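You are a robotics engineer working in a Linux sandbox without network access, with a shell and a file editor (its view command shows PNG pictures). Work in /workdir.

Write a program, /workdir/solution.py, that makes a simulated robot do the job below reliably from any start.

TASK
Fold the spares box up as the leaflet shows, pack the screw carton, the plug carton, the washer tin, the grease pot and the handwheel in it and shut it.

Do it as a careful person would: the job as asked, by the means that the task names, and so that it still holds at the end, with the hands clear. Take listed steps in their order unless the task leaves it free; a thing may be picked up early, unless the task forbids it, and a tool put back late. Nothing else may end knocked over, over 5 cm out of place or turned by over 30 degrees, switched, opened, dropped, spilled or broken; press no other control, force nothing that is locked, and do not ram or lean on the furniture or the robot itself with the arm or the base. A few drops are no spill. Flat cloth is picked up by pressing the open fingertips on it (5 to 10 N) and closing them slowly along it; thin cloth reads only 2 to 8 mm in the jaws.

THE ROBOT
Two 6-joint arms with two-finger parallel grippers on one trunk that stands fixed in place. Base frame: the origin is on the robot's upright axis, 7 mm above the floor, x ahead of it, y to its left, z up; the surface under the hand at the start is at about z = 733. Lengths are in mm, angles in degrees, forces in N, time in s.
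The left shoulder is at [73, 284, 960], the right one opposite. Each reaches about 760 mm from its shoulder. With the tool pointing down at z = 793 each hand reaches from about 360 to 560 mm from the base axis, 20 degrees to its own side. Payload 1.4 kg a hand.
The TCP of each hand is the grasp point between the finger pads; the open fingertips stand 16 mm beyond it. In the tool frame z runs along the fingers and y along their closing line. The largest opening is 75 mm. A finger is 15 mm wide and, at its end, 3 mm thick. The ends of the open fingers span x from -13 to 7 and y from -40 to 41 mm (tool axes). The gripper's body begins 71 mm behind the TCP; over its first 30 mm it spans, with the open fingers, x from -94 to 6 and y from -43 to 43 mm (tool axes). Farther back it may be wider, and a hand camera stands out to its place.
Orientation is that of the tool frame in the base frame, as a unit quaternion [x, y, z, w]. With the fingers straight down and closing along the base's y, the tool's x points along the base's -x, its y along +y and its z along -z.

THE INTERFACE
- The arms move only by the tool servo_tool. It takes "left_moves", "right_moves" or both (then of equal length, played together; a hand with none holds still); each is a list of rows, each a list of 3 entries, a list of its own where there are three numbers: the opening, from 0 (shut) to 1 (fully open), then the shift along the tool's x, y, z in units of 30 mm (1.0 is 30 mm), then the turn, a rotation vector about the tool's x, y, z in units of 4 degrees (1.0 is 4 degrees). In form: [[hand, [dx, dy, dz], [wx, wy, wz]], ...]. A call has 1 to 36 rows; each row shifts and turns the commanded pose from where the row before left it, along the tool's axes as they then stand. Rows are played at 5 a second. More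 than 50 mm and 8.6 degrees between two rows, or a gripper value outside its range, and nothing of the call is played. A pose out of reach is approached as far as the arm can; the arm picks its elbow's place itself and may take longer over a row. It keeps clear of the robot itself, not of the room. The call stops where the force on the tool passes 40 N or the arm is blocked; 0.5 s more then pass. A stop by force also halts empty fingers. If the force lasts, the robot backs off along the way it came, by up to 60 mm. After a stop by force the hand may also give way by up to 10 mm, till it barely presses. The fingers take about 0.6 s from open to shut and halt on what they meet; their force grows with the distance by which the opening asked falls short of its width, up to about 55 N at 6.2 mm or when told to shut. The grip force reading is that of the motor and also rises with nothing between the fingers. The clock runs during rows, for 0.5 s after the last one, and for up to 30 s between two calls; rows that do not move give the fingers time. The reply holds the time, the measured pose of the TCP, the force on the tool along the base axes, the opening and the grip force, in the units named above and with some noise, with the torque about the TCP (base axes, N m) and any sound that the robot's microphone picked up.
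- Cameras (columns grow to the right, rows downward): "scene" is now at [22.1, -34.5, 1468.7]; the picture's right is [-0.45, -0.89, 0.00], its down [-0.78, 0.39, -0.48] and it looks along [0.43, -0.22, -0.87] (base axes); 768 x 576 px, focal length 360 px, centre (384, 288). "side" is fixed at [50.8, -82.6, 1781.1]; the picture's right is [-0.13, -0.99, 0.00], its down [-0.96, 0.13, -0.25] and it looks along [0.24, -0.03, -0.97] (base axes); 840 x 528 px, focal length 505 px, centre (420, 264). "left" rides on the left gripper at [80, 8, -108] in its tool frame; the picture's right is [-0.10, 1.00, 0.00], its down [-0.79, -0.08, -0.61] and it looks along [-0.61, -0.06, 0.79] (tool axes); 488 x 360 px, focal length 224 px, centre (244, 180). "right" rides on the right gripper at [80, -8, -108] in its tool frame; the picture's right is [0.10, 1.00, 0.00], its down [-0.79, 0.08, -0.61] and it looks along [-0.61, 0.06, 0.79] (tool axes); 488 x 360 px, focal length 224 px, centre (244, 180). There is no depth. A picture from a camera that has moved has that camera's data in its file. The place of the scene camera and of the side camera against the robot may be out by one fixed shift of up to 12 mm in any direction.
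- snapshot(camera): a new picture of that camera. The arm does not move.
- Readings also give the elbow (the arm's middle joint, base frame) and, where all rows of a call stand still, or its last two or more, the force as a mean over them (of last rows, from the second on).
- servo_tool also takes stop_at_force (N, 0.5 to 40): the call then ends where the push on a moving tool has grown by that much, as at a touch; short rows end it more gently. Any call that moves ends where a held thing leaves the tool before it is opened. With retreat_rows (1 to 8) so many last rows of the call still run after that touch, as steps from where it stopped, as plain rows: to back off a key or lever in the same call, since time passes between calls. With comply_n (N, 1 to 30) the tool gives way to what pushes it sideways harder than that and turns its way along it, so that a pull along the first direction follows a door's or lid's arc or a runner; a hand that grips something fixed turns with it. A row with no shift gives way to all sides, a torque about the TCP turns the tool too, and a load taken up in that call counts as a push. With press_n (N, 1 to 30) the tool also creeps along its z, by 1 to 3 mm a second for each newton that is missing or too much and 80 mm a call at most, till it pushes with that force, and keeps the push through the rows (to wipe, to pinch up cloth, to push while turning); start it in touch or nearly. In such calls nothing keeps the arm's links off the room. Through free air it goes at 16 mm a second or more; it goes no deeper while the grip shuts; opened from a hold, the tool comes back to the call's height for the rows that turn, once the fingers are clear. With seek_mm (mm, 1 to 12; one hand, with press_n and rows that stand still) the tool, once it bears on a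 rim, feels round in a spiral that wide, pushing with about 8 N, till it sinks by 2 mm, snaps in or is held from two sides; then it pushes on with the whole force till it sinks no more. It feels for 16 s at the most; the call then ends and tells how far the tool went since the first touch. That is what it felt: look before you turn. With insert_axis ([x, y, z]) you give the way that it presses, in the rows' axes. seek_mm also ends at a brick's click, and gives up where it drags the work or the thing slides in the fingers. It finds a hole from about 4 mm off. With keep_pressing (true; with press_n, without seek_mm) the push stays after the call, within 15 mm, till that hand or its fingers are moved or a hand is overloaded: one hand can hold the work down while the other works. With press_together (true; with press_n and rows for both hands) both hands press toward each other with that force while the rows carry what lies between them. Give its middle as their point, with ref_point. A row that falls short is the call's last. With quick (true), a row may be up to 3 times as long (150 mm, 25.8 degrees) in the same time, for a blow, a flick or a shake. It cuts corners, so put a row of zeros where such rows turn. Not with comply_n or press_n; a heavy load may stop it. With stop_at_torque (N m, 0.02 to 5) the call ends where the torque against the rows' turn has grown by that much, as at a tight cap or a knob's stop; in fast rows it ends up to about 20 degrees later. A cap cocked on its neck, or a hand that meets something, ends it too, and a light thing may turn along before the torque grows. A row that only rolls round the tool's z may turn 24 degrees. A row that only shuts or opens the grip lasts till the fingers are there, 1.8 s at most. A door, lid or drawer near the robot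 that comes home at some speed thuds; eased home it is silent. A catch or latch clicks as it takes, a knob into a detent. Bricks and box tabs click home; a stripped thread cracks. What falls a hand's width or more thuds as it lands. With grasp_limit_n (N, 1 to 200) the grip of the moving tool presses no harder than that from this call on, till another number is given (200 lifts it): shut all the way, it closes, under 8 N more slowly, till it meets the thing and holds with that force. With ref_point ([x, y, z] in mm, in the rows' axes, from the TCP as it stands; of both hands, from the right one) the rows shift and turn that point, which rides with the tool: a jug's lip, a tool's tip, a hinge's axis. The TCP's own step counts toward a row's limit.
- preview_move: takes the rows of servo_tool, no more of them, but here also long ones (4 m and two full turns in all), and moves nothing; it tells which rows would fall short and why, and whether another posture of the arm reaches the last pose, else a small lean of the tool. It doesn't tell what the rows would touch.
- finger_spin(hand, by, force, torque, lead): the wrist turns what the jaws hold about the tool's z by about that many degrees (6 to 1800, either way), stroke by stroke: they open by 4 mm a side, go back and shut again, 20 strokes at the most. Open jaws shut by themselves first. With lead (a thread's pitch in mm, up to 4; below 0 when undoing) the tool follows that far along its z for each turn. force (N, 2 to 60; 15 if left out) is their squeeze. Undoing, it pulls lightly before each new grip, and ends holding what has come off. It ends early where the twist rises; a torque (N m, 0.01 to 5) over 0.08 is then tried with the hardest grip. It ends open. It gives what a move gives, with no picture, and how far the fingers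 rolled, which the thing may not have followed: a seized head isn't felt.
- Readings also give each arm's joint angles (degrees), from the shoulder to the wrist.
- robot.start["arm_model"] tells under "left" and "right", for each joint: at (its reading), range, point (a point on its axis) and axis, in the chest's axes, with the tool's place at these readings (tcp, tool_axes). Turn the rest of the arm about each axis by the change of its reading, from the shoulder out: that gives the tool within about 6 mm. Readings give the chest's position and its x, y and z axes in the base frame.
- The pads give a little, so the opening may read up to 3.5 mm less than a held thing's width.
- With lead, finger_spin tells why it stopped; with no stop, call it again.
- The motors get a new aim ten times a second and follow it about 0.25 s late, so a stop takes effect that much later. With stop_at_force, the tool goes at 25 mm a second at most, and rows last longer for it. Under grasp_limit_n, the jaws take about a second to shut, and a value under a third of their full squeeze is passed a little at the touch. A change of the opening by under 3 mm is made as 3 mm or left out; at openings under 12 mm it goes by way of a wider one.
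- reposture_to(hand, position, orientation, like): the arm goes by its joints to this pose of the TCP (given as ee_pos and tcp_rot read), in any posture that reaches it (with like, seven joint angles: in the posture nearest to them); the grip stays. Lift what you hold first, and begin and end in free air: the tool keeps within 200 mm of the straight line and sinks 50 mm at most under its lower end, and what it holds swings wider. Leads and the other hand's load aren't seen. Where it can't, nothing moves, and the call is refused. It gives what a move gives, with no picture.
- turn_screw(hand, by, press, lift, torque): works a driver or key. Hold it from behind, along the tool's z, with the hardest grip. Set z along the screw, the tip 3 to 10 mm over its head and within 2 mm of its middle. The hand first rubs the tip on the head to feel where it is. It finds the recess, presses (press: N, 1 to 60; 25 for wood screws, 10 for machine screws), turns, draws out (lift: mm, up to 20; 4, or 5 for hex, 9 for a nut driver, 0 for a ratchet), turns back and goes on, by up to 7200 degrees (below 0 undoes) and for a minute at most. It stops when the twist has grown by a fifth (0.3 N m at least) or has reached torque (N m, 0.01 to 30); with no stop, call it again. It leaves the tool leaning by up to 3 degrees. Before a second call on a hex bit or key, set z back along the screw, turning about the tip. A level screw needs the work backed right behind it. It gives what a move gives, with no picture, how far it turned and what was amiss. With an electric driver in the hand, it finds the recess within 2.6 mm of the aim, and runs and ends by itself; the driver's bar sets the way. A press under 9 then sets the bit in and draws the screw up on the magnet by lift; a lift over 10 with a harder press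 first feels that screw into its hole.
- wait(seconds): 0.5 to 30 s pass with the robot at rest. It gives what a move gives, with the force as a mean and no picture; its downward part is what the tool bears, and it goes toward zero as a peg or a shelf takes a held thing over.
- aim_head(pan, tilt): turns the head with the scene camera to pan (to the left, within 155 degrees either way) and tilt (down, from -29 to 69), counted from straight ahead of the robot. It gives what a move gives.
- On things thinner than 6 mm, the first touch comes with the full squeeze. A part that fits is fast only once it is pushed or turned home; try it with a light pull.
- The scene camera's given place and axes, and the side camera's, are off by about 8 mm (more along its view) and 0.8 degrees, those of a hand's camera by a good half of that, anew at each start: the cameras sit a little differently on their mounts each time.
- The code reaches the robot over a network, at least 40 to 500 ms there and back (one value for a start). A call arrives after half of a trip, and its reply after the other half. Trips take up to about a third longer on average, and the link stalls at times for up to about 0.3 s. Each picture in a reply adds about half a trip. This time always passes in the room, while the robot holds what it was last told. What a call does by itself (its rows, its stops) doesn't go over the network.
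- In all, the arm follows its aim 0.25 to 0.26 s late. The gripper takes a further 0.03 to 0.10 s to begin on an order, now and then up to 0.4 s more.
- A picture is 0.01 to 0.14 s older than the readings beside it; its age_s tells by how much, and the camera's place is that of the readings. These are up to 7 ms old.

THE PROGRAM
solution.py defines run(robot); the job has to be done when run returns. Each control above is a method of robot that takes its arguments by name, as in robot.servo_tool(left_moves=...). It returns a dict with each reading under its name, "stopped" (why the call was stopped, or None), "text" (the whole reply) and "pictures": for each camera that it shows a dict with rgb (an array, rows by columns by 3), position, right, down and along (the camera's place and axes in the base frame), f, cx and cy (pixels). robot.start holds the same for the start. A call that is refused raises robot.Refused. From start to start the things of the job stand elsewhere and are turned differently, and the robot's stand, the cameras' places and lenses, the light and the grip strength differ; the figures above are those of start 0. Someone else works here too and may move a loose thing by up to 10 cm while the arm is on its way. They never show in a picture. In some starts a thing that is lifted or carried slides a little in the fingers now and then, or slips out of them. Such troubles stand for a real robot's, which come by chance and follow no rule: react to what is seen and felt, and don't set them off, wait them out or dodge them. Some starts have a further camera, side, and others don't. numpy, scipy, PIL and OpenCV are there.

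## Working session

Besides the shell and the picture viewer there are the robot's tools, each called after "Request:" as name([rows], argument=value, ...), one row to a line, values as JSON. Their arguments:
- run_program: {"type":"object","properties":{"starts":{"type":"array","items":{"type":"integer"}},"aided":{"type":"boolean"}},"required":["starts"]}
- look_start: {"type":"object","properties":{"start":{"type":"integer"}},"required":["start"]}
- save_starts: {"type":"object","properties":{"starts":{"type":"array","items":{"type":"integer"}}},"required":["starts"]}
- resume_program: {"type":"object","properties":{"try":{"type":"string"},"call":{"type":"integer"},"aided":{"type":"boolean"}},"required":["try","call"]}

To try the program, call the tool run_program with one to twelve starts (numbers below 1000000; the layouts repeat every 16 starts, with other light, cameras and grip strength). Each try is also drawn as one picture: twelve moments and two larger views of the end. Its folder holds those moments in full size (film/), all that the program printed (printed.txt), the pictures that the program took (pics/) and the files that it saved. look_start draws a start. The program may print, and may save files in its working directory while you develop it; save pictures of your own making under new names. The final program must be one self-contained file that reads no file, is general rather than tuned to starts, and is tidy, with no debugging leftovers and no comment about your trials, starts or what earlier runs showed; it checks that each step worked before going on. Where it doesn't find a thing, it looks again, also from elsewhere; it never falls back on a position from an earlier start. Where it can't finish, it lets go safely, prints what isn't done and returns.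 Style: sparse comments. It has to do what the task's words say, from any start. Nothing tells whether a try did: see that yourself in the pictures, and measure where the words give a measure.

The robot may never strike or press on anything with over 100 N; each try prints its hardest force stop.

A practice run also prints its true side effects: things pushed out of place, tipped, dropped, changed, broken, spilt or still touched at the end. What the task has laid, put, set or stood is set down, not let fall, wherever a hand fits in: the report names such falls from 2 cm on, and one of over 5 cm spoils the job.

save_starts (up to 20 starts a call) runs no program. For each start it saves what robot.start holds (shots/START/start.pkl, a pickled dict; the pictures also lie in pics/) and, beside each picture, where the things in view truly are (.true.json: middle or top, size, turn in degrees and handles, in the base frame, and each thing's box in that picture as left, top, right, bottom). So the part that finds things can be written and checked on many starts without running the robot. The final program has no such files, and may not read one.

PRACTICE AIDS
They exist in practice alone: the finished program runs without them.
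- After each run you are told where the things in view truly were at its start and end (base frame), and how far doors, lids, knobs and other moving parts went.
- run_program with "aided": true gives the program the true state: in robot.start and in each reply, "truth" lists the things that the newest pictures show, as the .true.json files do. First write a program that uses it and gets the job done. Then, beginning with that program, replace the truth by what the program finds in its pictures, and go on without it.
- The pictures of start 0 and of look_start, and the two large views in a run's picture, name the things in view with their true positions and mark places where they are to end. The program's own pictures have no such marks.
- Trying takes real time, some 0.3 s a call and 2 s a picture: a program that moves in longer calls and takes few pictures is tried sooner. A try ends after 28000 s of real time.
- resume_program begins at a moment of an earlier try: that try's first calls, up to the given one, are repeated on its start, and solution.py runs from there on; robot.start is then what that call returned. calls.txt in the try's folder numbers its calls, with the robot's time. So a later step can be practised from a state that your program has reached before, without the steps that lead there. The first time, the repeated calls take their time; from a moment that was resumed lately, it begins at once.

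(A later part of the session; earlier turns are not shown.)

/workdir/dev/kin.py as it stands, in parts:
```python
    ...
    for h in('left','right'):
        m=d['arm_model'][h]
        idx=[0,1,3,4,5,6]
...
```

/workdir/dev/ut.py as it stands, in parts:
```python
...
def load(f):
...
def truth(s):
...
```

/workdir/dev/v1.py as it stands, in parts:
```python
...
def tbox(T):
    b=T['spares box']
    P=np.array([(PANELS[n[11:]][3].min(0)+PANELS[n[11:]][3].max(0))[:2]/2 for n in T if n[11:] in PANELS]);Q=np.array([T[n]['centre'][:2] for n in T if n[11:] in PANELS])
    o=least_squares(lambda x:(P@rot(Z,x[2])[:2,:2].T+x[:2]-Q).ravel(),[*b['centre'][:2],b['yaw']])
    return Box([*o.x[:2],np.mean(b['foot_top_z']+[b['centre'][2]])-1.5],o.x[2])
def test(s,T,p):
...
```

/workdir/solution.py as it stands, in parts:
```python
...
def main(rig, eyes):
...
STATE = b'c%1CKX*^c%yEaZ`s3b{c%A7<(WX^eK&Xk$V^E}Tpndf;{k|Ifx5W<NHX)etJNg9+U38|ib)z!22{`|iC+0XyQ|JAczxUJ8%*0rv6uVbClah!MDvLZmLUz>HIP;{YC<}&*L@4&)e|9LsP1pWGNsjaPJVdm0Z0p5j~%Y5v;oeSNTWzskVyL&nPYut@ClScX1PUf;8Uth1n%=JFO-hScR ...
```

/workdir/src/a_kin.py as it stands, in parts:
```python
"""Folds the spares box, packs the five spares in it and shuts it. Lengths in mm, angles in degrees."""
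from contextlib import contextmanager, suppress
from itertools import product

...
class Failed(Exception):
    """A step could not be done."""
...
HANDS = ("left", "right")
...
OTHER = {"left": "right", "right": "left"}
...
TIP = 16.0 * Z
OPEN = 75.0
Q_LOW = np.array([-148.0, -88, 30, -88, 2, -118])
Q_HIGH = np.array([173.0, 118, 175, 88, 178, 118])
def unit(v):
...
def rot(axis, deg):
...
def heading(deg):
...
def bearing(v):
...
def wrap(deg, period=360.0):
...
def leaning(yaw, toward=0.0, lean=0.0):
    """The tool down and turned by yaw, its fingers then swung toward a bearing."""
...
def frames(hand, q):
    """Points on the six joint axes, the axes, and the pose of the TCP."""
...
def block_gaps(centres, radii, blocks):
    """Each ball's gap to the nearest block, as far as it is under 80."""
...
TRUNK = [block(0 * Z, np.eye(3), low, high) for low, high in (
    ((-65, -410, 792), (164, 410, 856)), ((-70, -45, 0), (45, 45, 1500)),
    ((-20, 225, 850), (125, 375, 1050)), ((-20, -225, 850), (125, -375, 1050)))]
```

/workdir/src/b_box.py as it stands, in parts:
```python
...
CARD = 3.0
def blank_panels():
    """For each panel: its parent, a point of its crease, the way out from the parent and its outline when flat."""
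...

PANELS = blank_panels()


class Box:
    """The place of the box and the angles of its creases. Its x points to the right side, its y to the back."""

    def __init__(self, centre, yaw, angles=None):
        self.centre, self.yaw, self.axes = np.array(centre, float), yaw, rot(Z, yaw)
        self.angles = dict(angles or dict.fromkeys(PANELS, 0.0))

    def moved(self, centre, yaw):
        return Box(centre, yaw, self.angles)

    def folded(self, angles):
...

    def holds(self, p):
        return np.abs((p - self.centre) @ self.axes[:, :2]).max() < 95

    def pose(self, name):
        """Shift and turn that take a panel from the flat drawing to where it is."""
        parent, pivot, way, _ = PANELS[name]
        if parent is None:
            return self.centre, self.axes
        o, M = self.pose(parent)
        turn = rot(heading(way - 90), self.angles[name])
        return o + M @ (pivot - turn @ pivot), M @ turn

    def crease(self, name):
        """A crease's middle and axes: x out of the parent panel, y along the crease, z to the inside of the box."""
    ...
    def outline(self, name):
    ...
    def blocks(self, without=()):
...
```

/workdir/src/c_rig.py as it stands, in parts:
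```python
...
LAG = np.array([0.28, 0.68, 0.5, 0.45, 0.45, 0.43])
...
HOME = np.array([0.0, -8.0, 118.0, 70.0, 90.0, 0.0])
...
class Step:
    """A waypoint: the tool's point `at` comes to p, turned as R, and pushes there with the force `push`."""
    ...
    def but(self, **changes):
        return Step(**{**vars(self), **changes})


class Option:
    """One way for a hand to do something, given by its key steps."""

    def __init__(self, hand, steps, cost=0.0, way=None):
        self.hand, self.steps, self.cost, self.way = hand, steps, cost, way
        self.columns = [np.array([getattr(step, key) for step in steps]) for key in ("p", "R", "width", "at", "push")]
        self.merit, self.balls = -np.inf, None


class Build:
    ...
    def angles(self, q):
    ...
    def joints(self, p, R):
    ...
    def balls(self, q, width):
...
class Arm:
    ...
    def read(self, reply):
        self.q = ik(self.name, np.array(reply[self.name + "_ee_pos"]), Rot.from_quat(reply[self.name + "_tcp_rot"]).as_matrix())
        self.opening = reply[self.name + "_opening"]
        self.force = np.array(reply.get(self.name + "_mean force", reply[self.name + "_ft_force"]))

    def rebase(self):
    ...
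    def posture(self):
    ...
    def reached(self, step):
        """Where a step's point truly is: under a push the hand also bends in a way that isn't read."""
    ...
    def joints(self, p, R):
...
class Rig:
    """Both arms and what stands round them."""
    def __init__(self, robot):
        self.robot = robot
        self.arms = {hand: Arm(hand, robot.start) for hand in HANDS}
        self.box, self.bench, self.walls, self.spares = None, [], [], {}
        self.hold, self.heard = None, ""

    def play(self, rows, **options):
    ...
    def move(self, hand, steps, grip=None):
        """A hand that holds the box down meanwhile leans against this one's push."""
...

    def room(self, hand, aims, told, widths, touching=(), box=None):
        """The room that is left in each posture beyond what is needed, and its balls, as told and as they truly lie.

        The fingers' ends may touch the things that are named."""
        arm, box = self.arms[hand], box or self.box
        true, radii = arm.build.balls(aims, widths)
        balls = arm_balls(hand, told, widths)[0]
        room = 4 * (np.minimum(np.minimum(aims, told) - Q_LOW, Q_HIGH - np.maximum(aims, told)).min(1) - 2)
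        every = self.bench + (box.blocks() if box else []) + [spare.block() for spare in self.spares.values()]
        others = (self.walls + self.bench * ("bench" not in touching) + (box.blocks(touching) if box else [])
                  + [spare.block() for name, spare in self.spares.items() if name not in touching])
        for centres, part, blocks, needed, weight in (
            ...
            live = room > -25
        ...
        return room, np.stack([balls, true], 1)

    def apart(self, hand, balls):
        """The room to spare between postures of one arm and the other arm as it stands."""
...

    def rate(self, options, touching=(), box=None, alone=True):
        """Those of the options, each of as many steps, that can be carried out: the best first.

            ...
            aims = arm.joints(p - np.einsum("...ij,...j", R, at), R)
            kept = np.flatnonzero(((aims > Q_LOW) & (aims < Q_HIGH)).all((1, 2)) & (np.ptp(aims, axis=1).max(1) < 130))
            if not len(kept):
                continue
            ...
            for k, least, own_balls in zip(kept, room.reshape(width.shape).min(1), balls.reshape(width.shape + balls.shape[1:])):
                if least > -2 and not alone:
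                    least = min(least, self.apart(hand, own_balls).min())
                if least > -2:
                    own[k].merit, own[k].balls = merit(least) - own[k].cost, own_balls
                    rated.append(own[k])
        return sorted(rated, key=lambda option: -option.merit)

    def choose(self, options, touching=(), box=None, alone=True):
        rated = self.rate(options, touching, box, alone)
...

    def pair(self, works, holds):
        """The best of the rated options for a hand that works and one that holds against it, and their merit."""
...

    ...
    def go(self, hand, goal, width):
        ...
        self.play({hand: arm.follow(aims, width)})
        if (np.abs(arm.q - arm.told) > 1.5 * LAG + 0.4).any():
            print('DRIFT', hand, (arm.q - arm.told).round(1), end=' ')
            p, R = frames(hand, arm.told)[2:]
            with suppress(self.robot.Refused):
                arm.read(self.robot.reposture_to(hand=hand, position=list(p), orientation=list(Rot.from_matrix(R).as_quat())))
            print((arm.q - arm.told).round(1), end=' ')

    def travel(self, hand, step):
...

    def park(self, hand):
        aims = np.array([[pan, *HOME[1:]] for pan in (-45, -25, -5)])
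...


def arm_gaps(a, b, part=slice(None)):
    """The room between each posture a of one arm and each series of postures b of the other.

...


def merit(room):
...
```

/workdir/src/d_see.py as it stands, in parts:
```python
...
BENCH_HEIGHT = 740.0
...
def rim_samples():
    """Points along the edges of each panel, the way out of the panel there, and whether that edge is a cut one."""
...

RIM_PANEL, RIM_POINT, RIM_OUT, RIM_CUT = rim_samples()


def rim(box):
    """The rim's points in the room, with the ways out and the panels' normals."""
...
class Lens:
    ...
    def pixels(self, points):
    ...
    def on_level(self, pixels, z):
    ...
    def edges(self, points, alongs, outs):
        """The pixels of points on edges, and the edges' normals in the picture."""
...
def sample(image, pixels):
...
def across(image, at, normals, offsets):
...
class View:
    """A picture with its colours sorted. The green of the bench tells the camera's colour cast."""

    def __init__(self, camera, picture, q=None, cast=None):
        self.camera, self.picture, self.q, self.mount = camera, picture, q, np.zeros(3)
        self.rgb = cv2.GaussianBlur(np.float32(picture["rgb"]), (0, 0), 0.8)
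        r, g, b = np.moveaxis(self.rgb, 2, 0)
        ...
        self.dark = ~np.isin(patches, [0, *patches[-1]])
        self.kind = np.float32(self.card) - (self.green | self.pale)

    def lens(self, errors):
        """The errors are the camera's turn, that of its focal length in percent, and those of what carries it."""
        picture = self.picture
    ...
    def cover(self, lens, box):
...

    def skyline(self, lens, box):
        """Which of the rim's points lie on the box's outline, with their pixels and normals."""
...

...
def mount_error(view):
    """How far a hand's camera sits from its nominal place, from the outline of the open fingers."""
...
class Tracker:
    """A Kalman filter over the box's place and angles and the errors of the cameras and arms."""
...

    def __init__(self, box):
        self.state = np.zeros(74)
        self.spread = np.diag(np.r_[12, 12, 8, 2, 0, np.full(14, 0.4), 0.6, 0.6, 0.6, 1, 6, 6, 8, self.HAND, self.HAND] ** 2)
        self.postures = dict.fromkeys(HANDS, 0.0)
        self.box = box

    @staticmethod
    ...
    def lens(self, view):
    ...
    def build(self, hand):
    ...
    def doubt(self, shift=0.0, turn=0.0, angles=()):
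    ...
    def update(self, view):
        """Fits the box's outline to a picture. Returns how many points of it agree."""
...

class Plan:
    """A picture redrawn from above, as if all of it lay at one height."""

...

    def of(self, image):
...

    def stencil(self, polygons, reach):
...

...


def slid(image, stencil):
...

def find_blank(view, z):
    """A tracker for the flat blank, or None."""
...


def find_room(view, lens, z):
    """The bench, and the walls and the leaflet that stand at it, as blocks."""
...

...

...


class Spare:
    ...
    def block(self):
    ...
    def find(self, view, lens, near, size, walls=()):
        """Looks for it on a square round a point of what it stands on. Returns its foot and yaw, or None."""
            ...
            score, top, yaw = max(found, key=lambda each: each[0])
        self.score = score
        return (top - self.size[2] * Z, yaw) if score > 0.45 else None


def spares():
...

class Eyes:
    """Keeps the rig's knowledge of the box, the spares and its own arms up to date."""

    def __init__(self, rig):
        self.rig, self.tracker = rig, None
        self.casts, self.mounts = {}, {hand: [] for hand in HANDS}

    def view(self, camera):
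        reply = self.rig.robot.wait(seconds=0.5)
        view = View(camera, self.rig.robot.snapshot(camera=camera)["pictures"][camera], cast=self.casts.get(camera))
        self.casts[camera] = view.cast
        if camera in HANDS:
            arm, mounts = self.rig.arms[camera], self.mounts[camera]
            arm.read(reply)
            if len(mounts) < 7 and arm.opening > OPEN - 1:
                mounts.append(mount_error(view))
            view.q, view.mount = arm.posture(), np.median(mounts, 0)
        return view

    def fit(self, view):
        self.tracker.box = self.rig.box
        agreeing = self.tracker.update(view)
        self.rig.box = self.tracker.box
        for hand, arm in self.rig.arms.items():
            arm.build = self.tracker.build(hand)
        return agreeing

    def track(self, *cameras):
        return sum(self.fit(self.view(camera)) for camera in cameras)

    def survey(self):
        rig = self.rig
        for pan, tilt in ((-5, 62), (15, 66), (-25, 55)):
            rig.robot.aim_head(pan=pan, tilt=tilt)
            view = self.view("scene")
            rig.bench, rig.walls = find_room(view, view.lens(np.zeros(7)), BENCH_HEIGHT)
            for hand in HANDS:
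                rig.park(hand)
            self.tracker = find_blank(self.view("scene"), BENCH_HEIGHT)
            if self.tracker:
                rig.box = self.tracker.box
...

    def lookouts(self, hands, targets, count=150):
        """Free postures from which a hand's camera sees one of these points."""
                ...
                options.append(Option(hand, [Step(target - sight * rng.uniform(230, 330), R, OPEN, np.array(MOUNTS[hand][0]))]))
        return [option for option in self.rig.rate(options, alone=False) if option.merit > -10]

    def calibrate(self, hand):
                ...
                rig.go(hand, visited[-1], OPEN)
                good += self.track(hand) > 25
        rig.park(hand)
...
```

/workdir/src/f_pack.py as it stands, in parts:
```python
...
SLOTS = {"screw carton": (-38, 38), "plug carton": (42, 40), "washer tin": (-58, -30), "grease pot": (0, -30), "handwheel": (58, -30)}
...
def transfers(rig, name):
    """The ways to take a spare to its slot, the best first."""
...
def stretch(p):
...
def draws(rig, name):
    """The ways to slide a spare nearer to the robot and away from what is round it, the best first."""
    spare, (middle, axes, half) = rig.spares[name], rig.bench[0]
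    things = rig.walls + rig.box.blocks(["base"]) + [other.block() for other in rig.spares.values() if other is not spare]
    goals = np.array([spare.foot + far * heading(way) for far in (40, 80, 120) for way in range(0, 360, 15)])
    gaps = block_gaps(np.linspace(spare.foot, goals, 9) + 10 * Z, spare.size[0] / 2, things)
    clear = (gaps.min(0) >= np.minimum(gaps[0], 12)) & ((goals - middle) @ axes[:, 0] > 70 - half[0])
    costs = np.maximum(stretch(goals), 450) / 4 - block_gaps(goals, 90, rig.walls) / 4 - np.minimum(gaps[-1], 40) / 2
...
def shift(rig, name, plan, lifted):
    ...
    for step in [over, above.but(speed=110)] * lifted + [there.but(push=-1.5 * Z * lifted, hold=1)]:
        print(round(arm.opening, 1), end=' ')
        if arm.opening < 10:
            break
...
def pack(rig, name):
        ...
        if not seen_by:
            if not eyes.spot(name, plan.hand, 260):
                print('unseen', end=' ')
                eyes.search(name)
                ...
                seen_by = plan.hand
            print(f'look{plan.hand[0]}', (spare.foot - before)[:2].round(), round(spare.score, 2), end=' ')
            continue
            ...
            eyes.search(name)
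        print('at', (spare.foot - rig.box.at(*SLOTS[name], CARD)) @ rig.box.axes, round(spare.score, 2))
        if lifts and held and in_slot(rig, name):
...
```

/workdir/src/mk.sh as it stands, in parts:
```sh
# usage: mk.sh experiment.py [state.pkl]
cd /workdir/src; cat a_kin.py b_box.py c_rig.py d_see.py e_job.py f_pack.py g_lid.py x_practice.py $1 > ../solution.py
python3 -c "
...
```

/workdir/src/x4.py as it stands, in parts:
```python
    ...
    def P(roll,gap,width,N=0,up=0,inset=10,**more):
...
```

View /workdir/v/a.png

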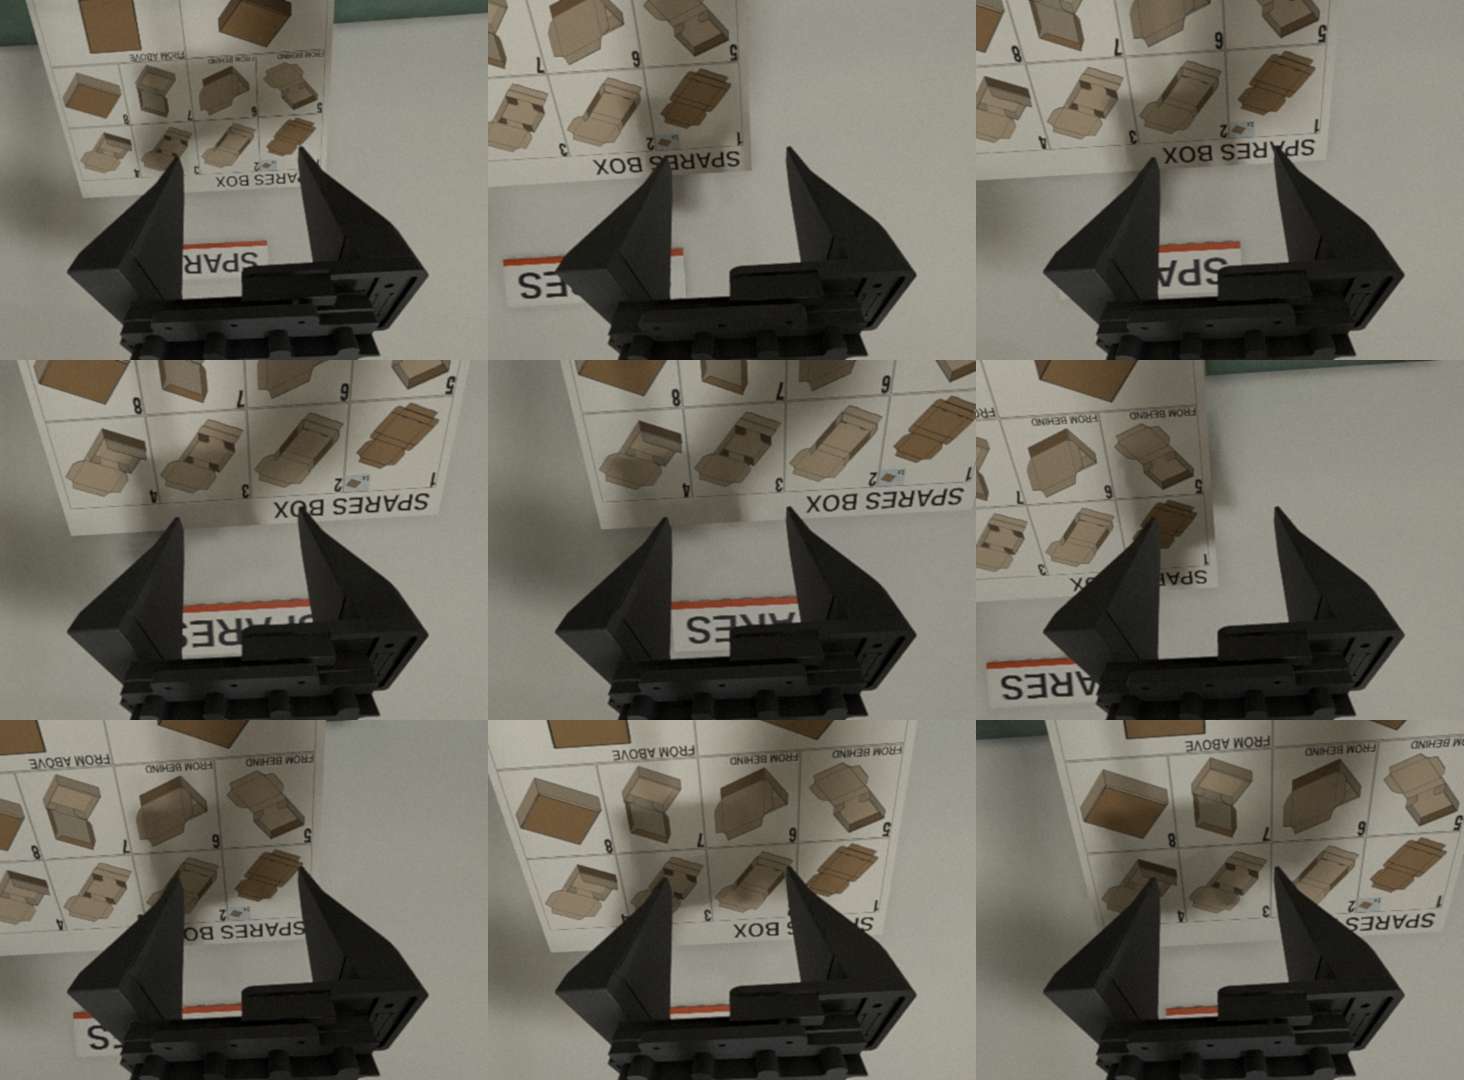

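```bash
cd /workdir/src; mkdir -p old; cp *.py old/; rm x1.py x2.py x3.py x4.py x5.py x6.py x7*.py x8.py x9.py x1[0-3].py x_lib.py old_job.py
cat ../runs/079*/printed.txt | cut -c1-400; cat ../runs/083*/printed.txt | cut -c1-300 | head -12; cat ../runs/067*/printed.txt | cut -c1-300; cat ../runs/078*/printed.txt | cut -c1-1200
python3 - <<'E'
import re
s=open('d_see.py').read()
s=s.replace('''RIM_PANEL, RIM_POINT, RIM_OUT, RIM_CUT = rim_samples()
''','''RIM_PANEL, RIM_POINT, RIM_OUT, RIM_CUT = rim_samples()
RIM_EDGE = np.cumsum(np.r_[0, (np.diff(RIM_PANEL) != 0) | (np.abs(np.diff(RIM_OUT, axis=0)).max(1) > 0.01)])
''')
s=s.replace('''    def __init__(self, camera, picture, q=None, cast=None):
        self.camera, self.picture, self.q, self.mount = camera, picture, q, np.zeros(3)
''','''    def __init__(self, camera, picture, cast=None):
        self.camera, self.picture = camera, picture
        self.q, self.mount, self.arms = None, None, []
''')
s=s.replace('''        self.kind = np.float32(self.card) - (self.green | self.pale)
''','''        self.kind = np.float32(self.card) - (self.green | self.pale)
        self.light = np.log(r + 12)
        self.flutes = np.tanh(cv2.GaussianBlur(cv2.morphologyEx(self.light, cv2.MORPH_BLACKHAT, np.ones((7, 7))), (0, 0), 1) / 0.35)
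''')
s=s.replace('''    def skyline(self, lens, box):''','''    def misfit(self, lens, box):
        """The share of bare bench where the box should be."""
        inside = cv2.erode(self.cover(lens, box), np.ones((5, 5))) > 0
        return self.green[inside].sum() / ((self.green | self.card)[inside].sum() + 1)

    def past_arms(self, lens):
        clear = np.pad(np.ones(np.subtract(self.card.shape, 4), np.uint8), 2)
        for centres, radii in self.arms:
            for pixel, depth, radius in zip(lens.pixels(centres), (centres - lens.place) @ lens.axes[:, 2], radii):
                if depth > 1.5 * radius + 10:
                    cv2.circle(clear, tuple(map(int, pixel)), int(lens.f * (radius + 2) / depth), 0, -1)
        return clear

    def likeness(self, lens, clear, box, names):
        """How well the picture bears out the faces and edges of these panels, and the dark flutes in the cut ones."""
        points, outs, faces = rim(box)
        own = np.isin(RIM_PANEL, [list(PANELS).index(name) for name in names])
        own[own] = ~box.hides(lens.place, points[own] + outs[own])
        points, outs, faces = points[own], outs[own], faces[own]
        alongs, sights = np.cross(outs, faces), unit(lens.place - points)
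        facing, at = (outs * sights).sum(1) > 0, lens.pixels(points)
        weight = np.minimum(np.linalg.norm(lens.pixels(points + 7 * alongs) - at, axis=1), 7) * sample(clear, at)
        score = 2 * (weight * RIM_CUT[own] * facing) @ sample(self.flutes, at)
        for face in (faces, -faces):
            sides = across(self.light, *lens.edges(points + face * CARD / 2, alongs, np.cross(alongs, sights)), (-1, 1))
            steps = np.tanh((sides[:, 1] - sides[:, 0]) / 0.3) * (facing | ((face * sights).sum(1) > 0))
            score += np.abs(np.bincount(RIM_EDGE[own], weight * steps, 1)).sum()
        return score + 0.08 * self.kind[(self.cover(lens, box) & clear) > 0].sum()

    def skyline(self, lens, box):''')
a=s.index('def find_blank'); b=s.index('def find_room')
s=s[:a]+'''def find_box(view, lens, box):
    """The likeliest places for a box that is folded like this one."""
    plan = Plan(view, lens, np.array([400, 0, box.centre[2]]), 1300, 4)
    card, other = plan.of(view.card), plan.of(view.kind < 0)
    found = []
    for yaw in range(-180, 180, 3):
        outlines = (lens.pixels(box.moved(box.centre, yaw).outline(name)) for name in PANELS)
        shape = plan.stencil([lens.on_level(pixels, box.centre[2]) - box.centre for pixels in outlines], 440)
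        border = cv2.dilate(shape, np.ones((9, 9))) - shape
        found.append((*plan.best(slid(card, shape - 2 * border) - 3 * slid(other, shape)), yaw))
    return [box.moved(centre, yaw) for _, centre, yaw in sorted(found, key=lambda each: -each[0])[:6]]


'''+s[b:]
a=s.index('class Eyes:')
s=s[:a]+'''class Eyes:
    """Keeps the rig's knowledge of the box, the spares and its own arms up to date."""

    def __init__(self, rig):
        self.rig, self.tracker = rig, Tracker()
        self.casts, self.mounts = {}, {hand: [] for hand in HANDS}

    def view(self, camera):
        arms, reply = self.rig.arms, self.rig.robot.wait(seconds=0.5)
        view = View(camera, self.rig.robot.snapshot(camera=camera)["pictures"][camera], self.casts.get(camera))
        self.casts[camera] = view.cast
        for arm in arms.values():
            arm.read(reply)
            centres, radii = arm.build.balls(arm.q[None], arm.opening)
            view.arms.append((centres[0], radii))
        if camera in HANDS:
            mounts = self.mounts[camera]
            if len(mounts) < 7 and arms[camera].opening > OPEN - 1:
                mounts.append(mount_error(view))
            view.q, view.mount = arms[camera].posture(), np.median(mounts, 0)
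        return view

    def fitted(self, views, box, *doubts):
        """What the tracker would make of these pictures, starting from this box, and how many points then agree."""
        tracker = deepcopy(self.tracker)
        tracker.box = box
        tracker.doubt(*doubts)
        return tracker, sum(map(tracker.update, views))

    def believe(self, tracker, agreeing):
        self.tracker, self.rig.box = tracker, tracker.box
        for hand, arm in self.rig.arms.items():
            arm.build = tracker.build(hand)
        return agreeing

    def locate(self, view, box):
        fits = (self.fitted([view], each, 12, 2) for each in [box] + find_box(view, self.tracker.lens(view), box))
        return max(fits, key=lambda fit: fit[1])

    def track(self, hands=(), shift=3, turn=1):
        """Finds the box again, which has most likely moved no further than this. Returns how far it has."""
        box, views = self.rig.box, [self.view(camera) for camera in ("scene", *hands)]
        tracker, agreeing = self.fitted(views, box, shift, turn)
        if not agreeing or views[0].misfit(tracker.lens(views[0]), tracker.box) > 0.04:
            log('LOST', agreeing, round(views[0].misfit(tracker.lens(views[0]), tracker.box), 3))
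            tracker, agreeing = self.fitted(views, self.locate(views[0], box)[0].box, 12, 3)
        if not agreeing:
            raise Failed("the box is not to be seen")
        self.believe(tracker, agreeing)
        return box.distance(tracker.box)

    def gauge(self, shapes, views=()):
        """Finds out which of these sets of angles the box has."""
        views, names = views or [self.view(camera) for camera in ("scene", *HANDS)], list(shapes[0])
        drift = dict.fromkeys(list(PANELS)[1:], 1)
        tracker, agreeing = self.fitted(views, self.rig.box, 8, 3, {**drift, **dict.fromkeys(names, 20)})
        if agreeing < 40:
            log('GLOST', agreeing)
            tracker = self.fitted(views, self.locate(views[0], self.rig.box)[0].box, 8, 3, {**drift, **dict.fromkeys(names, 20)})[0]
        box, lenses, moving = tracker.box, [tracker.lens(view) for view in views], borne_by(names)
        clears = [view.past_arms(lens) for view, lens in zip(views, lenses)]

        @cache
        def score(angles):
            shape = box.folded(dict(zip(names, angles)))
            return sum(view.likeness(lens, clear, shape, moving) for view, lens, clear in zip(views, lenses, clears))

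        best = [tuple(shape[name] for name in names) for shape in (*shapes, box.angles)]
        for step in (2, 1, 1):
            best = [near for angles in sorted(set(best), key=score)[-5:] for near in product(*((a - step, a, a + step) for a in angles))]
        box = self.rig.box.moved(box.centre, box.yaw).folded(dict(zip(names, max(best, key=score))))
        self.believe(*self.fitted(views, box, 8, 3, {**drift, **dict.fromkeys(names, 1.5)}))
        log_gauge(self, names, views, box)

    def inspect(self, shapes):
        """Gauges with the arms out of the way, and then with each hand in turn."""
        rig = self.rig
        rig.park(*HANDS)
        views, target = [self.view("scene")], np.mean([rig.box.outline(name).mean(0) for name in shapes[0]], 0)
        for hand in HANDS:
            for option in self.lookouts([hand], [target])[:3]:
                with suppress(Failed):
                    rig.travel(hand, option.steps[0])
                    views.append(self.view(hand))
                    break
            rig.park(hand)
        self.gauge(shapes, views)

    def survey(self):
        rig, blank = self.rig, Box((400, 0, BENCH_HEIGHT), 0)
        for pan, tilt in ((-5, 62), (15, 66), (-25, 55)):
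            rig.robot.aim_head(pan=pan, tilt=tilt)
            view = self.view("scene")
            rig.bench, rig.walls = find_room(view, self.tracker.lens(view), BENCH_HEIGHT)
            rig.park(*HANDS)
            tracker, agreeing = self.locate(self.view("scene"), blank)
            if agreeing > 60:
                break
        else:
            raise Failed("the flat box is not to be seen")
        self.believe(tracker, agreeing)
        self.look_round()
        for hand in HANDS:
            self.calibrate(hand)
        self.look_round()
        for name in spares().keys() - rig.spares.keys():
            self.search(name)

    def look_round(self):
        rig, view = self.rig, self.view("scene")
        self.believe(*self.fitted([view], rig.box))
        rig.bench, rig.walls = find_room(view, self.tracker.lens(view), rig.box.centre[2])
        for name in spares():
            self.spot(name, view)

    def glance(self, camera):
        view = self.view(camera)
        self.believe(*self.fitted([view], self.rig.box, 1, 0.4))
        return view

    def spot(self, name, view, size=None):
        """Looks for a spare on a square round its last place, or on all of the bench."""
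        rig = self.rig
        spare, z = rig.spares.get(name) or spares()[name], rig.box.centre[2]
        found = spare.find(view, self.tracker.lens(view), spare.foot if size else np.array([480, -80, z]), size or 760, rig.walls)
        if found:
            (x, y, _), spare.yaw = found
            spare.foot, rig.spares[name] = np.array([x, y, z + CARD * rig.box.holds(found[0])]), spare
        return bool(found)

    def search(self, name):
        rig = self.rig
        rig.park(*HANDS)
        if self.spot(name, self.glance("scene")):
            return
        for x, y in ((0, -300), (0, 0), (150, -450), (-100, -450), (180, -150), (-150, -150)):
            for option in self.lookouts(HANDS, [rig.box.at(x, y, 0)], 60)[:1]:
                with suppress(Failed):
                    rig.travel(option.hand, option.steps[0])
                    if self.spot(name, self.glance(option.hand)) or self.spot(name, self.glance("scene")):
                        return
        raise Failed(f"the {name} is not to be seen")

'''+s[s.index('    def lookouts'):]
s=s.replace("good += self.track(hand) > 25","good += self.believe(*self.fitted([self.view(hand)], rig.box)) > 25")
s=s.replace('''    def __init__(self, box):
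        self.state = np.zeros(74)
        self.spread = np.diag(np.r_[12, 12, 8, 2, 0,''','''    def __init__(self):
        self.state = np.zeros(74)
        self.spread = np.diag(np.r_[0, 0, 8, 0, 0,''').replace('''        self.postures = dict.fromkeys(HANDS, 0.0)
        self.box = box
''','''        self.postures = dict.fromkeys(HANDS, 0.0)
''').replace("        self.score = score\n","")
open('d_see.py','w').write(s)

s=open('b_box.py').read()
s=s.replace('''PANELS = blank_panels()
''','''PANELS = blank_panels()
SIDES = ("right side", "left side")
WINGS = ("right lid wing", "left lid wing")


def borne_by(names):
    """These panels and all that hang on them."""
    names = set(names)
    for name, (parent, *_) in PANELS.items():
        if parent in names:
            names.add(name)
    return names
''')
s=s.replace('''        self.angles = dict(angles or dict.fromkeys(PANELS, 0.0))
''','''        self.angles, self.poses = dict(angles or dict.fromkeys(PANELS, 0.0)), {"base": (self.centre, self.axes)}
''')
s=s.replace('''        parent, pivot, way, _ = PANELS[name]
        if parent is None:
            return self.centre, self.axes
        o, M = self.pose(parent)
        turn = rot(heading(way - 90), self.angles[name])
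        return o + M @ (pivot - turn @ pivot), M @ turn
''','''        if name not in self.poses:
            parent, pivot, way, _ = PANELS[name]
            o, M = self.pose(parent)
            turn = rot(heading(way - 90), self.angles[name])
            self.poses[name] = o + M @ (pivot - turn @ pivot), M @ turn
        return self.poses[name]
''')
s=s.replace('''    def holds(self, p):''','''    def distance(self, other):
        return np.linalg.norm(np.r_[(other.centre - self.centre)[:2], 2.5 * (other.yaw - self.yaw)])

    def holds(self, p):''')
s+='''
    def hides(self, eye, points):
        hidden = np.zeros(len(points), bool)
        for middle, axes, half in self.blocks():
            a, b = (eye - middle) @ axes, (points - middle) @ axes
            crossing = a + (b - a) * a[2] / (a[2] - b[:, 2:] + 1e-9)
            hidden |= (a[2] * b[:, 2] < 0) & (np.abs(b[:, 2]) > 0.5) & (np.abs(crossing) < half).all(1)
        return hidden
'''
open('b_box.py','w').write(s)
s=open('a_kin.py').read()
s=s.replace("from itertools import product","from copy import deepcopy\nfrom functools import cache\nfrom itertools import product")
open('a_kin.py','w').write(s)
E
python3 --version
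```

```text
drag 169 [ 3. -6.] -1 right -8.93492880571512 -19.001893607145092
DRIFT right [-0.4 -1.2  1.4 -0.2 -0.2 -0.4] [-0.3 -0.8  0.9 -0.1 -0.2 -0.4] [55.2, 0.6, 100.3, 85.4, 93.3]
[11.4, None, None, None, 93.3]
SHOW  ([451.0, -60.0], 43.0, 0) [463.5 -64.  739.3] 42.8 fw=90/89 wt=80/80 iw=99/99 bw=11/11 lf=100/100 ls=90/91 llw=85/87 lbe=85/85 rs=89/89 rlw=93/94 rbe=90/90
<up@24>
left -5.923037518617381
[59.6, 11.5, 100.0, 85.4, 93.3] [-2. -7.  3.]
[74.9, 10.7, 100.0, 85.4, 93.3] [ 1. -6.  1.]
[86.4, 10.0, 100.0, 85.4, 93.3] [ 0. -5. -1.]
[90.5, 20.9, 100.0, 85.4, 93.3] [ 1. -4. -2.]
[89.8, 15.1, 100.0, 85.4, 93.2] [-3. -4. -1.]
[88.2, 12.9, 100.0, 85.4, 93.2] [-4. -4. -3.]
[90.5, 11.6, 100.0, 85.4, 93.2] [-6. -2. -9.]
[89.5, 13.9, 100.0, 85.4, 93.2] [ -1. -28.  36.]
[89.3, 14.0, None, 85.4, 93.2] [  0. -38.  45.]
[89.2, 14.0, None, 85.4, 93.2] [ -0. -40.  47.]
[90.4, 14.1, None, 85.4, 93.2] [ -1. -17.  33.]
[77.0, 18.0, 100.0, 85.4, 93.2]
fit [0, 0, 0] SHOW  ([522.0, -173.0], 21.0, 0) [463.5 -64.  739.3] 42.8 fw=90/90 wt=80/80 iw=99/99 bw=77/77 l=18/18 lf=100/100 ls=90/90 llw=85/85 lbe=89/89 rs=89/89 rlw=93/93 rbe=90/90
<shut@62>
SHOW  ([428.0, -112.0], 29.0, 0) [ 440.9 -116.2  739.4] 28.8 fw=89/89 wt=84/84 iw=96/96 l=9/9 lf=90/90 ls=91/91 llw=85/86 lbe=88/88 rlw=93/93 rfe=90/90
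fit [24, 10, 0] SHOW  ([431.0, -107.0], 30.0, 0) [ 448.8 -116.2  739.4] 25.5 fw=89/89 wt=85/85 iw=94/94 l=9/9 lf=90/90 ls=91/91 llw=85/85 lbe=87/87 rlw=93/93 rfe=90/90
<over@24>
right -6.561697789199706 (-40, -1, -30)
DRIFT right [-0.5 -0.5  0.6  1.5  0.2 -0.5] [-0.4 -0.6  0.5  1.3  0.1 -0.5] [None, None, 80.8, None, None] [ 1. -1. -0.] [426.0, -94.0]
<near@31>
[None, None, 80.8, None, None] [ 1. -1.  1.] [426.0, -94.0]
[None, None, 80.8, None, None] [-0. -1.  1.] [426.0, -94.0]
landed
[None, None, 80.8, None, None] [2. 2. 3.] [426.0, -94.0]
[None, None, 80.8, None, None] [ 0.  1. -2.] [426.0, -94.0]
[None, None, 80.8, None, None] [ 1.  1. -1.] [426.0, -94.0]
55 [90.5, 70.5, 109.6] 13.4 [-0.8 24.5] F-5,-12 H18
25 [90.5, 78.5, 101.9] 15.1 [ 0.  24.3] F-3,-12 H18
[5 heard: click, click] 10 [90.5, 79.5, 100.9] 15.4 [-0.1 24.3] F-1,-11 H18
4 [90.5, 79.5, 100.8] 16.2 [ 0.  24.1] F-1,-10 H18
open [89.5, 79.5, 99.5] 40.3 [-5.6 13.2] F-1,2 H18
open [89.5, 79.5, 99.5] 70.3 [-5.1 17.6] F-0,1 H18
SHOW  ([348.0, 27.0], 49.0, 0) [360.4  22.3 739.6] 48.7 fw=90/90 wt=80/80 iw=100/99 ls=90/90 lfe=90/90 rs=90/90 rfe=90/90 rbe=-41/-41
<front@19>
DRIFT right [ 1.1  0.6 -0.4 -0.8  0.9  1.4] [ 0.3  0.3 -0.4 -0.6  0.3  0.2] drag 136 [ 0. -7.] -1 
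 right lid wing left (50, -1, -30) -36 [-50. 225.   3.]: DRIFT left [-0.4 -0.9 -1.3  6.1 -2.  -0.4] [ 0.2 -0.  -0.4  3.6 -3.1  0.3] peak 161 more -4.3 n7 164 r25 y53 a159 F-2,-3,8 H23 | rest 93 || SHOW  ([520.0, -181.0], 55.0, 0) [ 535.  -186.2  739.3] 55.5 wt=80/80 lf=100/101 ls=91/91 llw=90/90 lbe=85/85 rs=90/90 rlw=93/93 rbe=90/90
drag 156 [ 0. -2.] 1 <ready@39>
right -18.512658424808137
[12.4, 12.1, 100.3, 89.9, 93.3]
[0.0, -0.0, 99.9, 89.9, 93.3]
SHOW  ([552.0, -209.0], 44.0, 0) [ 523.5 -170.4  739.3] 44.0 wt=80/80 iw=99/99 lf=100/100 ls=91/91 llw=90/90 lbe=85/85 rs=90/90 rlw=93/93 rbe=90/90
<up@51>
right -10.24479680252827
[0.0, -0.0, 99.9, 89.9, 93.3] [ 0. -1.  2.]
[0.0, -0.0, None, 89.9, 93.3] [ 2. -1.  2.]
[0.0, -0.0, None, None, 93.3] [ 1. -2.  1.]
[0.0, None, None, None, None] [ 1. -2. -1.]
[0.0, None, None, None, None] [ 1. -1. -1.]
[0.0, None, None, None, None] [ 1. -2. -0.]
[0.0, None, None, None, 93.3] [ 2. -2. -1.]
[0.0, -0.0, None, None, None] [ 18. -14.  27.]
[0.0, -0.0, None, None, None] [ 19. -15.  28.]
[0.0, -0.0, None, None, None] [ 22. -17.  31.]
[0.0, -0.0, None, None, None] [ 9. -8. 21.]
[0.0, None, None, None, None]
SHOW  ([552.0, -209.0], 44.0, 0) [ 523.4 -171.3  739.3] 44.0 fw=90/90 wt=80/80 iw=99/99 lf=100/100 ls=91/91 llw=90/90 lbe=85/85 rs=90/90 rlw=93/93 rbe=90/90
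<shut@105>
Python 3.13.15
```

```bash
cd /workdir/src; rm e_job.py g_lid.py; mv f_pack.py g_pack.py
sed -i 's/\bPlan(/TopView(/; s/^class Plan:/class TopView:/' d_see.py
python3 - <<'E'
s=open('c_rig.py').read()
s=s.replace('''    """One way for a hand to do something, given by its key steps."""

    def __init__(self, hand, steps, cost=0.0, way=None):
        self.hand, self.steps, self.cost, self.way = hand, steps, cost, way
''','''    """One way for a hand to do something, given by its key steps. It makes the first `alone` before the other hand comes."""

    def __init__(self, hand, steps, cost=0.0, way=None, alone=0):
        self.hand, self.steps, self.cost, self.way, self.alone = hand, steps, cost, way, alone
''')
s=s.replace('''        return Step(**{**vars(self), **changes})
''','''        return Step(**{**vars(self), **changes})

    def shifted(self, shift, **changes):
        return self.but(p=self.p + shift, **changes)
''')
s=s.replace('''        self.hold, self.heard = None, ""
''','''        self.hold, self.heard, self.eyes = None, "", Eyes(self)
''')
s=s.replace('''    def room(self, hand''','''    def guide(self, hand, steps, near, most=(4, 4, 14)):
        """Makes the steps one by one, pushing harder while the hand lags. Returns how far it falls short in the end."""
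        more = np.zeros(3)
        for step in steps:
            for _ in range(4):
                told = step.but(push=step.push + more)
                self.move(hand, [told])
                off = step.p - self.arms[hand].reached(told)
                more = np.clip(more + off * (0.1, 0.1, 0.35), np.negative(most), most)
                if np.linalg.norm(off) < near:
                    break
            log_step(self, hand, told, off)
        return off

    def room(self, hand''')
s=s.replace('''    def rate(self, options, touching=(), box=None, alone=True):''','''    def rate(self, options, touching=(), box=None):''')
s=s.replace('''            kept = np.flatnonzero(((aims > Q_LOW) & (aims < Q_HIGH)).all((1, 2)) & (np.ptp(aims, axis=1).max(1) < 130))
''','''            reached = ((aims > Q_LOW) & (aims < Q_HIGH)).all((1, 2)) & (np.ptp(aims, axis=1).max(1) < 130)
            kept = np.flatnonzero(reached & ((self.inland(p) > 15) | (push[..., 2] > -4)).all(1))
''')
s=s.replace('''                if least > -2 and not alone:
                    least = min(least, self.apart(hand, own_balls).min())
''','')
s=s.replace("merit(least) - own[k].cost, own_balls\n","merit(least) - own[k].cost, own_balls[own[k].alone:]\n")
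a=s.index('    def choose('); b=s.index('    def pair(')
s=s[:a]+s[b:]
s=s.replace('''    def apart(self''','''    def inland(self, points):
        """How far points lie from the bench's near edge."""
        middle, axes, half = self.bench[0]
        return (points - middle) @ axes[:, 0] + half[0]

    def apart(self''')
s=s.replace('''> 1.5 * LAG + 0.4).any():
            print('DRIFT', hand, (arm.q - arm.told).round(1), end=' ')
''','''> 3).any():
            log('DRIFT', hand, (arm.q - arm.told).round(1))
''').replace('''            print((arm.q - arm.told).round(1), end=' ')
''','')
a=s.index('    def park('); b=s.index('def arm_gaps')
s=s[:a]+'''    def park(self, *hands):
        aims = np.array([[pan, *HOME[1:]] for pan in (-45, -25, -5)])
        for hand in hands:
            aim = aims[np.argmax(np.minimum(self.room(hand, aims, aims, OPEN)[0], 30))]
            if np.abs(self.arms[hand].aim - aim).max() > 2:
                self.go(hand, aim, self.arms[hand].width)

    def let_go(self):
        """Eases the hands off whatever they touch, the one that holds last, and takes them away."""
        hands = sorted(HANDS, key=lambda hand: bool(self.hold) and hand == self.hold.hand)
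        self.hold = None
        for arm in map(self.arms.get, hands):
            with suppress(Failed):
                if self.room(arm.name, arm.q[None], arm.q[None], arm.opening)[0][0] < 10:
                    here = Step(*arm.pose(at=TIP), min(arm.opening + 20 * (arm.opening > arm.width + 0.5), OPEN), speed=40)
                    self.move(arm.name, [here.but(width=arm.width), here.but(hold=4)])
                    ways = [here.shifted(50 * unit(Z * up - here.R[:, 2])) for up in (0, 1, 4)]
                    aims = np.array([arm.joints(way.p - way.R @ TIP, way.R) for way in ways])
                    self.move(arm.name, [ways[self.room(arm.name, aims, aims, here.width)[0].argmax()]])
                self.park(arm.name)


'''+s[b:]
open('c_rig.py','w').write(s)
s=open('d_see.py').read()
s=s.replace("for option in self.rig.rate(options, alone=False) if option.merit > -10]","for option in self.rig.rate(options) if option.merit > -10 and self.rig.apart(option.hand, option.balls)[0] > 12]")
open('d_see.py','w').write(s)
E
cat > e_plan.py <<'E'


# ---------------------------------------------------------------- setting the box where the hands can work on it

ALL_CARD = ("bench", *PANELS)


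class Hinge:
    """A crease, and steps for an open hand that reaches across it. A positive roll turns it the way the card folds.

    The way is the hand's place along the crease, which way round it is and how it leans along the crease."""

    def __init__(self, box, name, way=(0, 1, 0)):
        self.origin, self.axes = box.crease(name)
        self.along, self.flip, self.pitch = way

    def out(self, angle):
        return self.axes @ rot(Y, -angle)[:, 0]

    def point(self, angle, radius):
        return self.origin + self.axes[:, 1] * self.along + self.out(angle) * radius - self.out(angle + 90) * CARD / 2

    def polar(self, p):
        x, _, z = (p - self.origin) @ self.axes
        radius = np.hypot(x, z)
        return wrap(np.degrees(np.arctan2(z, x) + CARD / 2 / radius) - 90) + 90, radius

    def step(self, p, roll, width, finger=1, depth=0.0, **more):
        """The pad of the outer (1) or the inner (-1) finger at p, so far from its end."""
        R = self.axes @ rot(Y, -roll) @ rot(X, self.pitch) @ leaning(90 * self.flip)
        up = R.T @ self.out(roll + 90)
        across = finger * np.sign(R[:, 1] @ self.axes[:, 0]) * width / 2
        return Step(p, R, width, TIP + (-5 * np.clip(10 * up[0], -1, 1), across, 0) + depth * up, **more)


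def each_way(steps, alongs, pitches=range(-30, 31, 10)):
    """Options for both hands, from a function that gives the key steps for a way of reaching across a crease."""
    ways = {way: steps(way) for way in product(alongs, (1, -1), pitches)}
    return [Option(hand, own, abs(way[0]) / 40 + abs(way[2]) / 7, way) for way, own in ways.items() for hand in HANDS]


def lowest(R):
    """The point of the shut fingertips that touches a level surface first."""
    return TIP - np.clip(10 * R[2], -1, 1) * (5, 2, 0)


def pinch(box, name, way, angle=None):
    """The fingers shut on a standing panel."""
    hinge, angle = Hinge(box, name, way), angle or box.angles[name]
    return hinge.step(hinge.point(angle, 22) + hinge.out(angle + 90) * CARD / 2, angle - 90, 0, speed=35)


def presses(box, spots, force, against=0 * Z):
    """The ways to hold the card down with shut fingers, and what they may touch."""
    options, attitudes = [], [(0, 0), *product(range(0, 360, 45), (17, 34))]
    for yaw, (toward, lean) in product(range(0, 360, 45), attitudes):
        R = leaning(yaw, toward, lean)
        for spot in spots:
            down = Step(box.at(*spot, CARD), R, 0, lowest(R), speed=30)
            steps = [down.shifted(-70 * R[:, 2]), down, down.but(push=against - force * Z), down.but(push=-force * Z)]
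            options += [Option(hand, steps, lean / 8) for hand in HANDS]
    return options, ["bench"] + [name for name in PANELS if box.pose(name)[1][2, 2] > 0.98]


def clamps(box, ys, force=7):
    """The ways to hold the box by one of its standing sides."""
    def steps(name, way):
        shut = pinch(box, name, way)
        return [shut.shifted(55 * Z, width=30), shut.but(width=30, hold=3), shut, shut.but(hold=6), shut.but(push=-force * Z)]

    return [option for name, s in zip(SIDES, (1, -1)) if box.angles[name] > 70
            for option in each_way(partial(steps, name), [s * y for y in ys], range(-30, 31, 15))], ALL_CARD


def drags(box):
    """The ways to set the open fingertips on the base."""
    options = []
    for x, y, yaw, pitch in product((-40, 20), (-40, 40), range(0, 360, 30), (-20, 0, 20)):
        down = Step(box.at(x, y, CARD), box.axes @ leaning(yaw) @ rot(Y, pitch), OPEN, TIP - 5 * np.sign(pitch) * X, speed=30)
        options += [Option(hand, [down.shifted(70 * Z), down, down, down.but(push=-9 * Z)], abs(pitch) / 5) for hand in HANDS]
    return options, ("bench", "base")


def approach(rig, option):
    rig.travel(option.hand, option.steps[0])
    if rig.eyes.track([option.hand]) > 9:
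        raise Failed("the box has moved")


@contextmanager
def holding(rig, hold):
    approach(rig, hold)
    rig.move(hold.hand, [hold.steps[1], *hold.steps[3:]], 30)
    rig.hold = hold
    yield
    rig.hold = None
    rig.move(hold.hand, hold.steps[1::-1])


@contextmanager
def working(rig, ways, sweeps=()):
    """Gets one hand to hold the box and the other to where its work begins; gives that hand and its way."""
    work, hold = arrange(rig, ways, sweeps)
    rig.park(work.hand)
    with holding(rig, hold):
        approach(rig, work)
        yield work.hand, work.way
        rig.park(work.hand)


def between(box, goal, share):
    return box.moved(box.centre + share * (goal.centre - box.centre), box.yaw + share * (goal.yaw - box.yaw))


def haul(rig, goal):
    """The best grip for sliding the box toward a goal, and how far that gets it."""
    box = rig.box
    grips = [clamps(box, (-50, 0, 50), 0)] + [drags(box)] * (box.angles["inner wall"] < 60)
    for share, (options, touching) in product((1, 0.75, 0.5, 0.3), grips):
        merits = dict.fromkeys(options, 0)
        for part in (0, 0.5, 1):
            merits = {option: merits[option] + option.merit for option in rig.rate(merits, touching, between(box, goal, part * share))}
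        if merits:
            return max(merits, key=merits.get), between(box, goal, share)
    raise Failed("no hand can slide the box")


def slide(rig, goal):
    for _ in range(6):
        box, (grip, stop) = rig.box, haul(rig, goal)
        turn, held = stop.axes @ box.axes.T, grip.steps[-1]
        *off, there = (step.but(p=stop.centre + turn @ (step.p - box.centre), R=turn @ step.R) for step in (*grip.steps[:2], held))
        push = held.push + (0.5 - 0.45 * held.push[2]) * unit(there.p - held.p)
        rig.park(OTHER[grip.hand])
        approach(rig, grip)
        rig.move(grip.hand, [*grip.steps[1:], held.but(push=push), there.but(push=push, hold=1), there, *off[::-1]], 25)
        rig.box = stop
        rig.park(grip.hand)
        rig.eyes.track(shift=15, turn=8)
        log('slid', grip.hand[0], round(rig.box.distance(stop)), round(rig.box.distance(goal)))
        if rig.box.distance(goal) < 14:
            return


def clearance(box, poses, things):
    """How far the box stays from these things in each pose, given as x, y, z and yaw."""
    points = (rim(box)[0][::3] - box.centre) @ box.axes
    return block_gaps(poses[:, None, :3] + points @ rot(Z, -poses[:, 3]), 0, things).min(1)


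def roomy(rig, poses, sweeps, gap):
    """The poses in which the box can go through these sets of angles."""
    for angles in sweeps:
        poses = poses[clearance(rig.box.folded(angles), poses, rig.walls + TRUNK) > gap]
    return poses


def places(rig, sweeps):
    """The poses on the bench to which the box can be slid in a straight line."""
    box, here = rig.box, np.r_[rig.box.centre, rig.box.yaw]
    things = rig.walls + TRUNK + [spare.block() for spare in rig.spares.values() if not box.holds(spare.foot)]
    goals = np.array([(x, y, here[2], here[3] + turn) for x, y, turn in product(range(240, 600, 20), range(-340, 200, 20), range(-50, 51, 10))])
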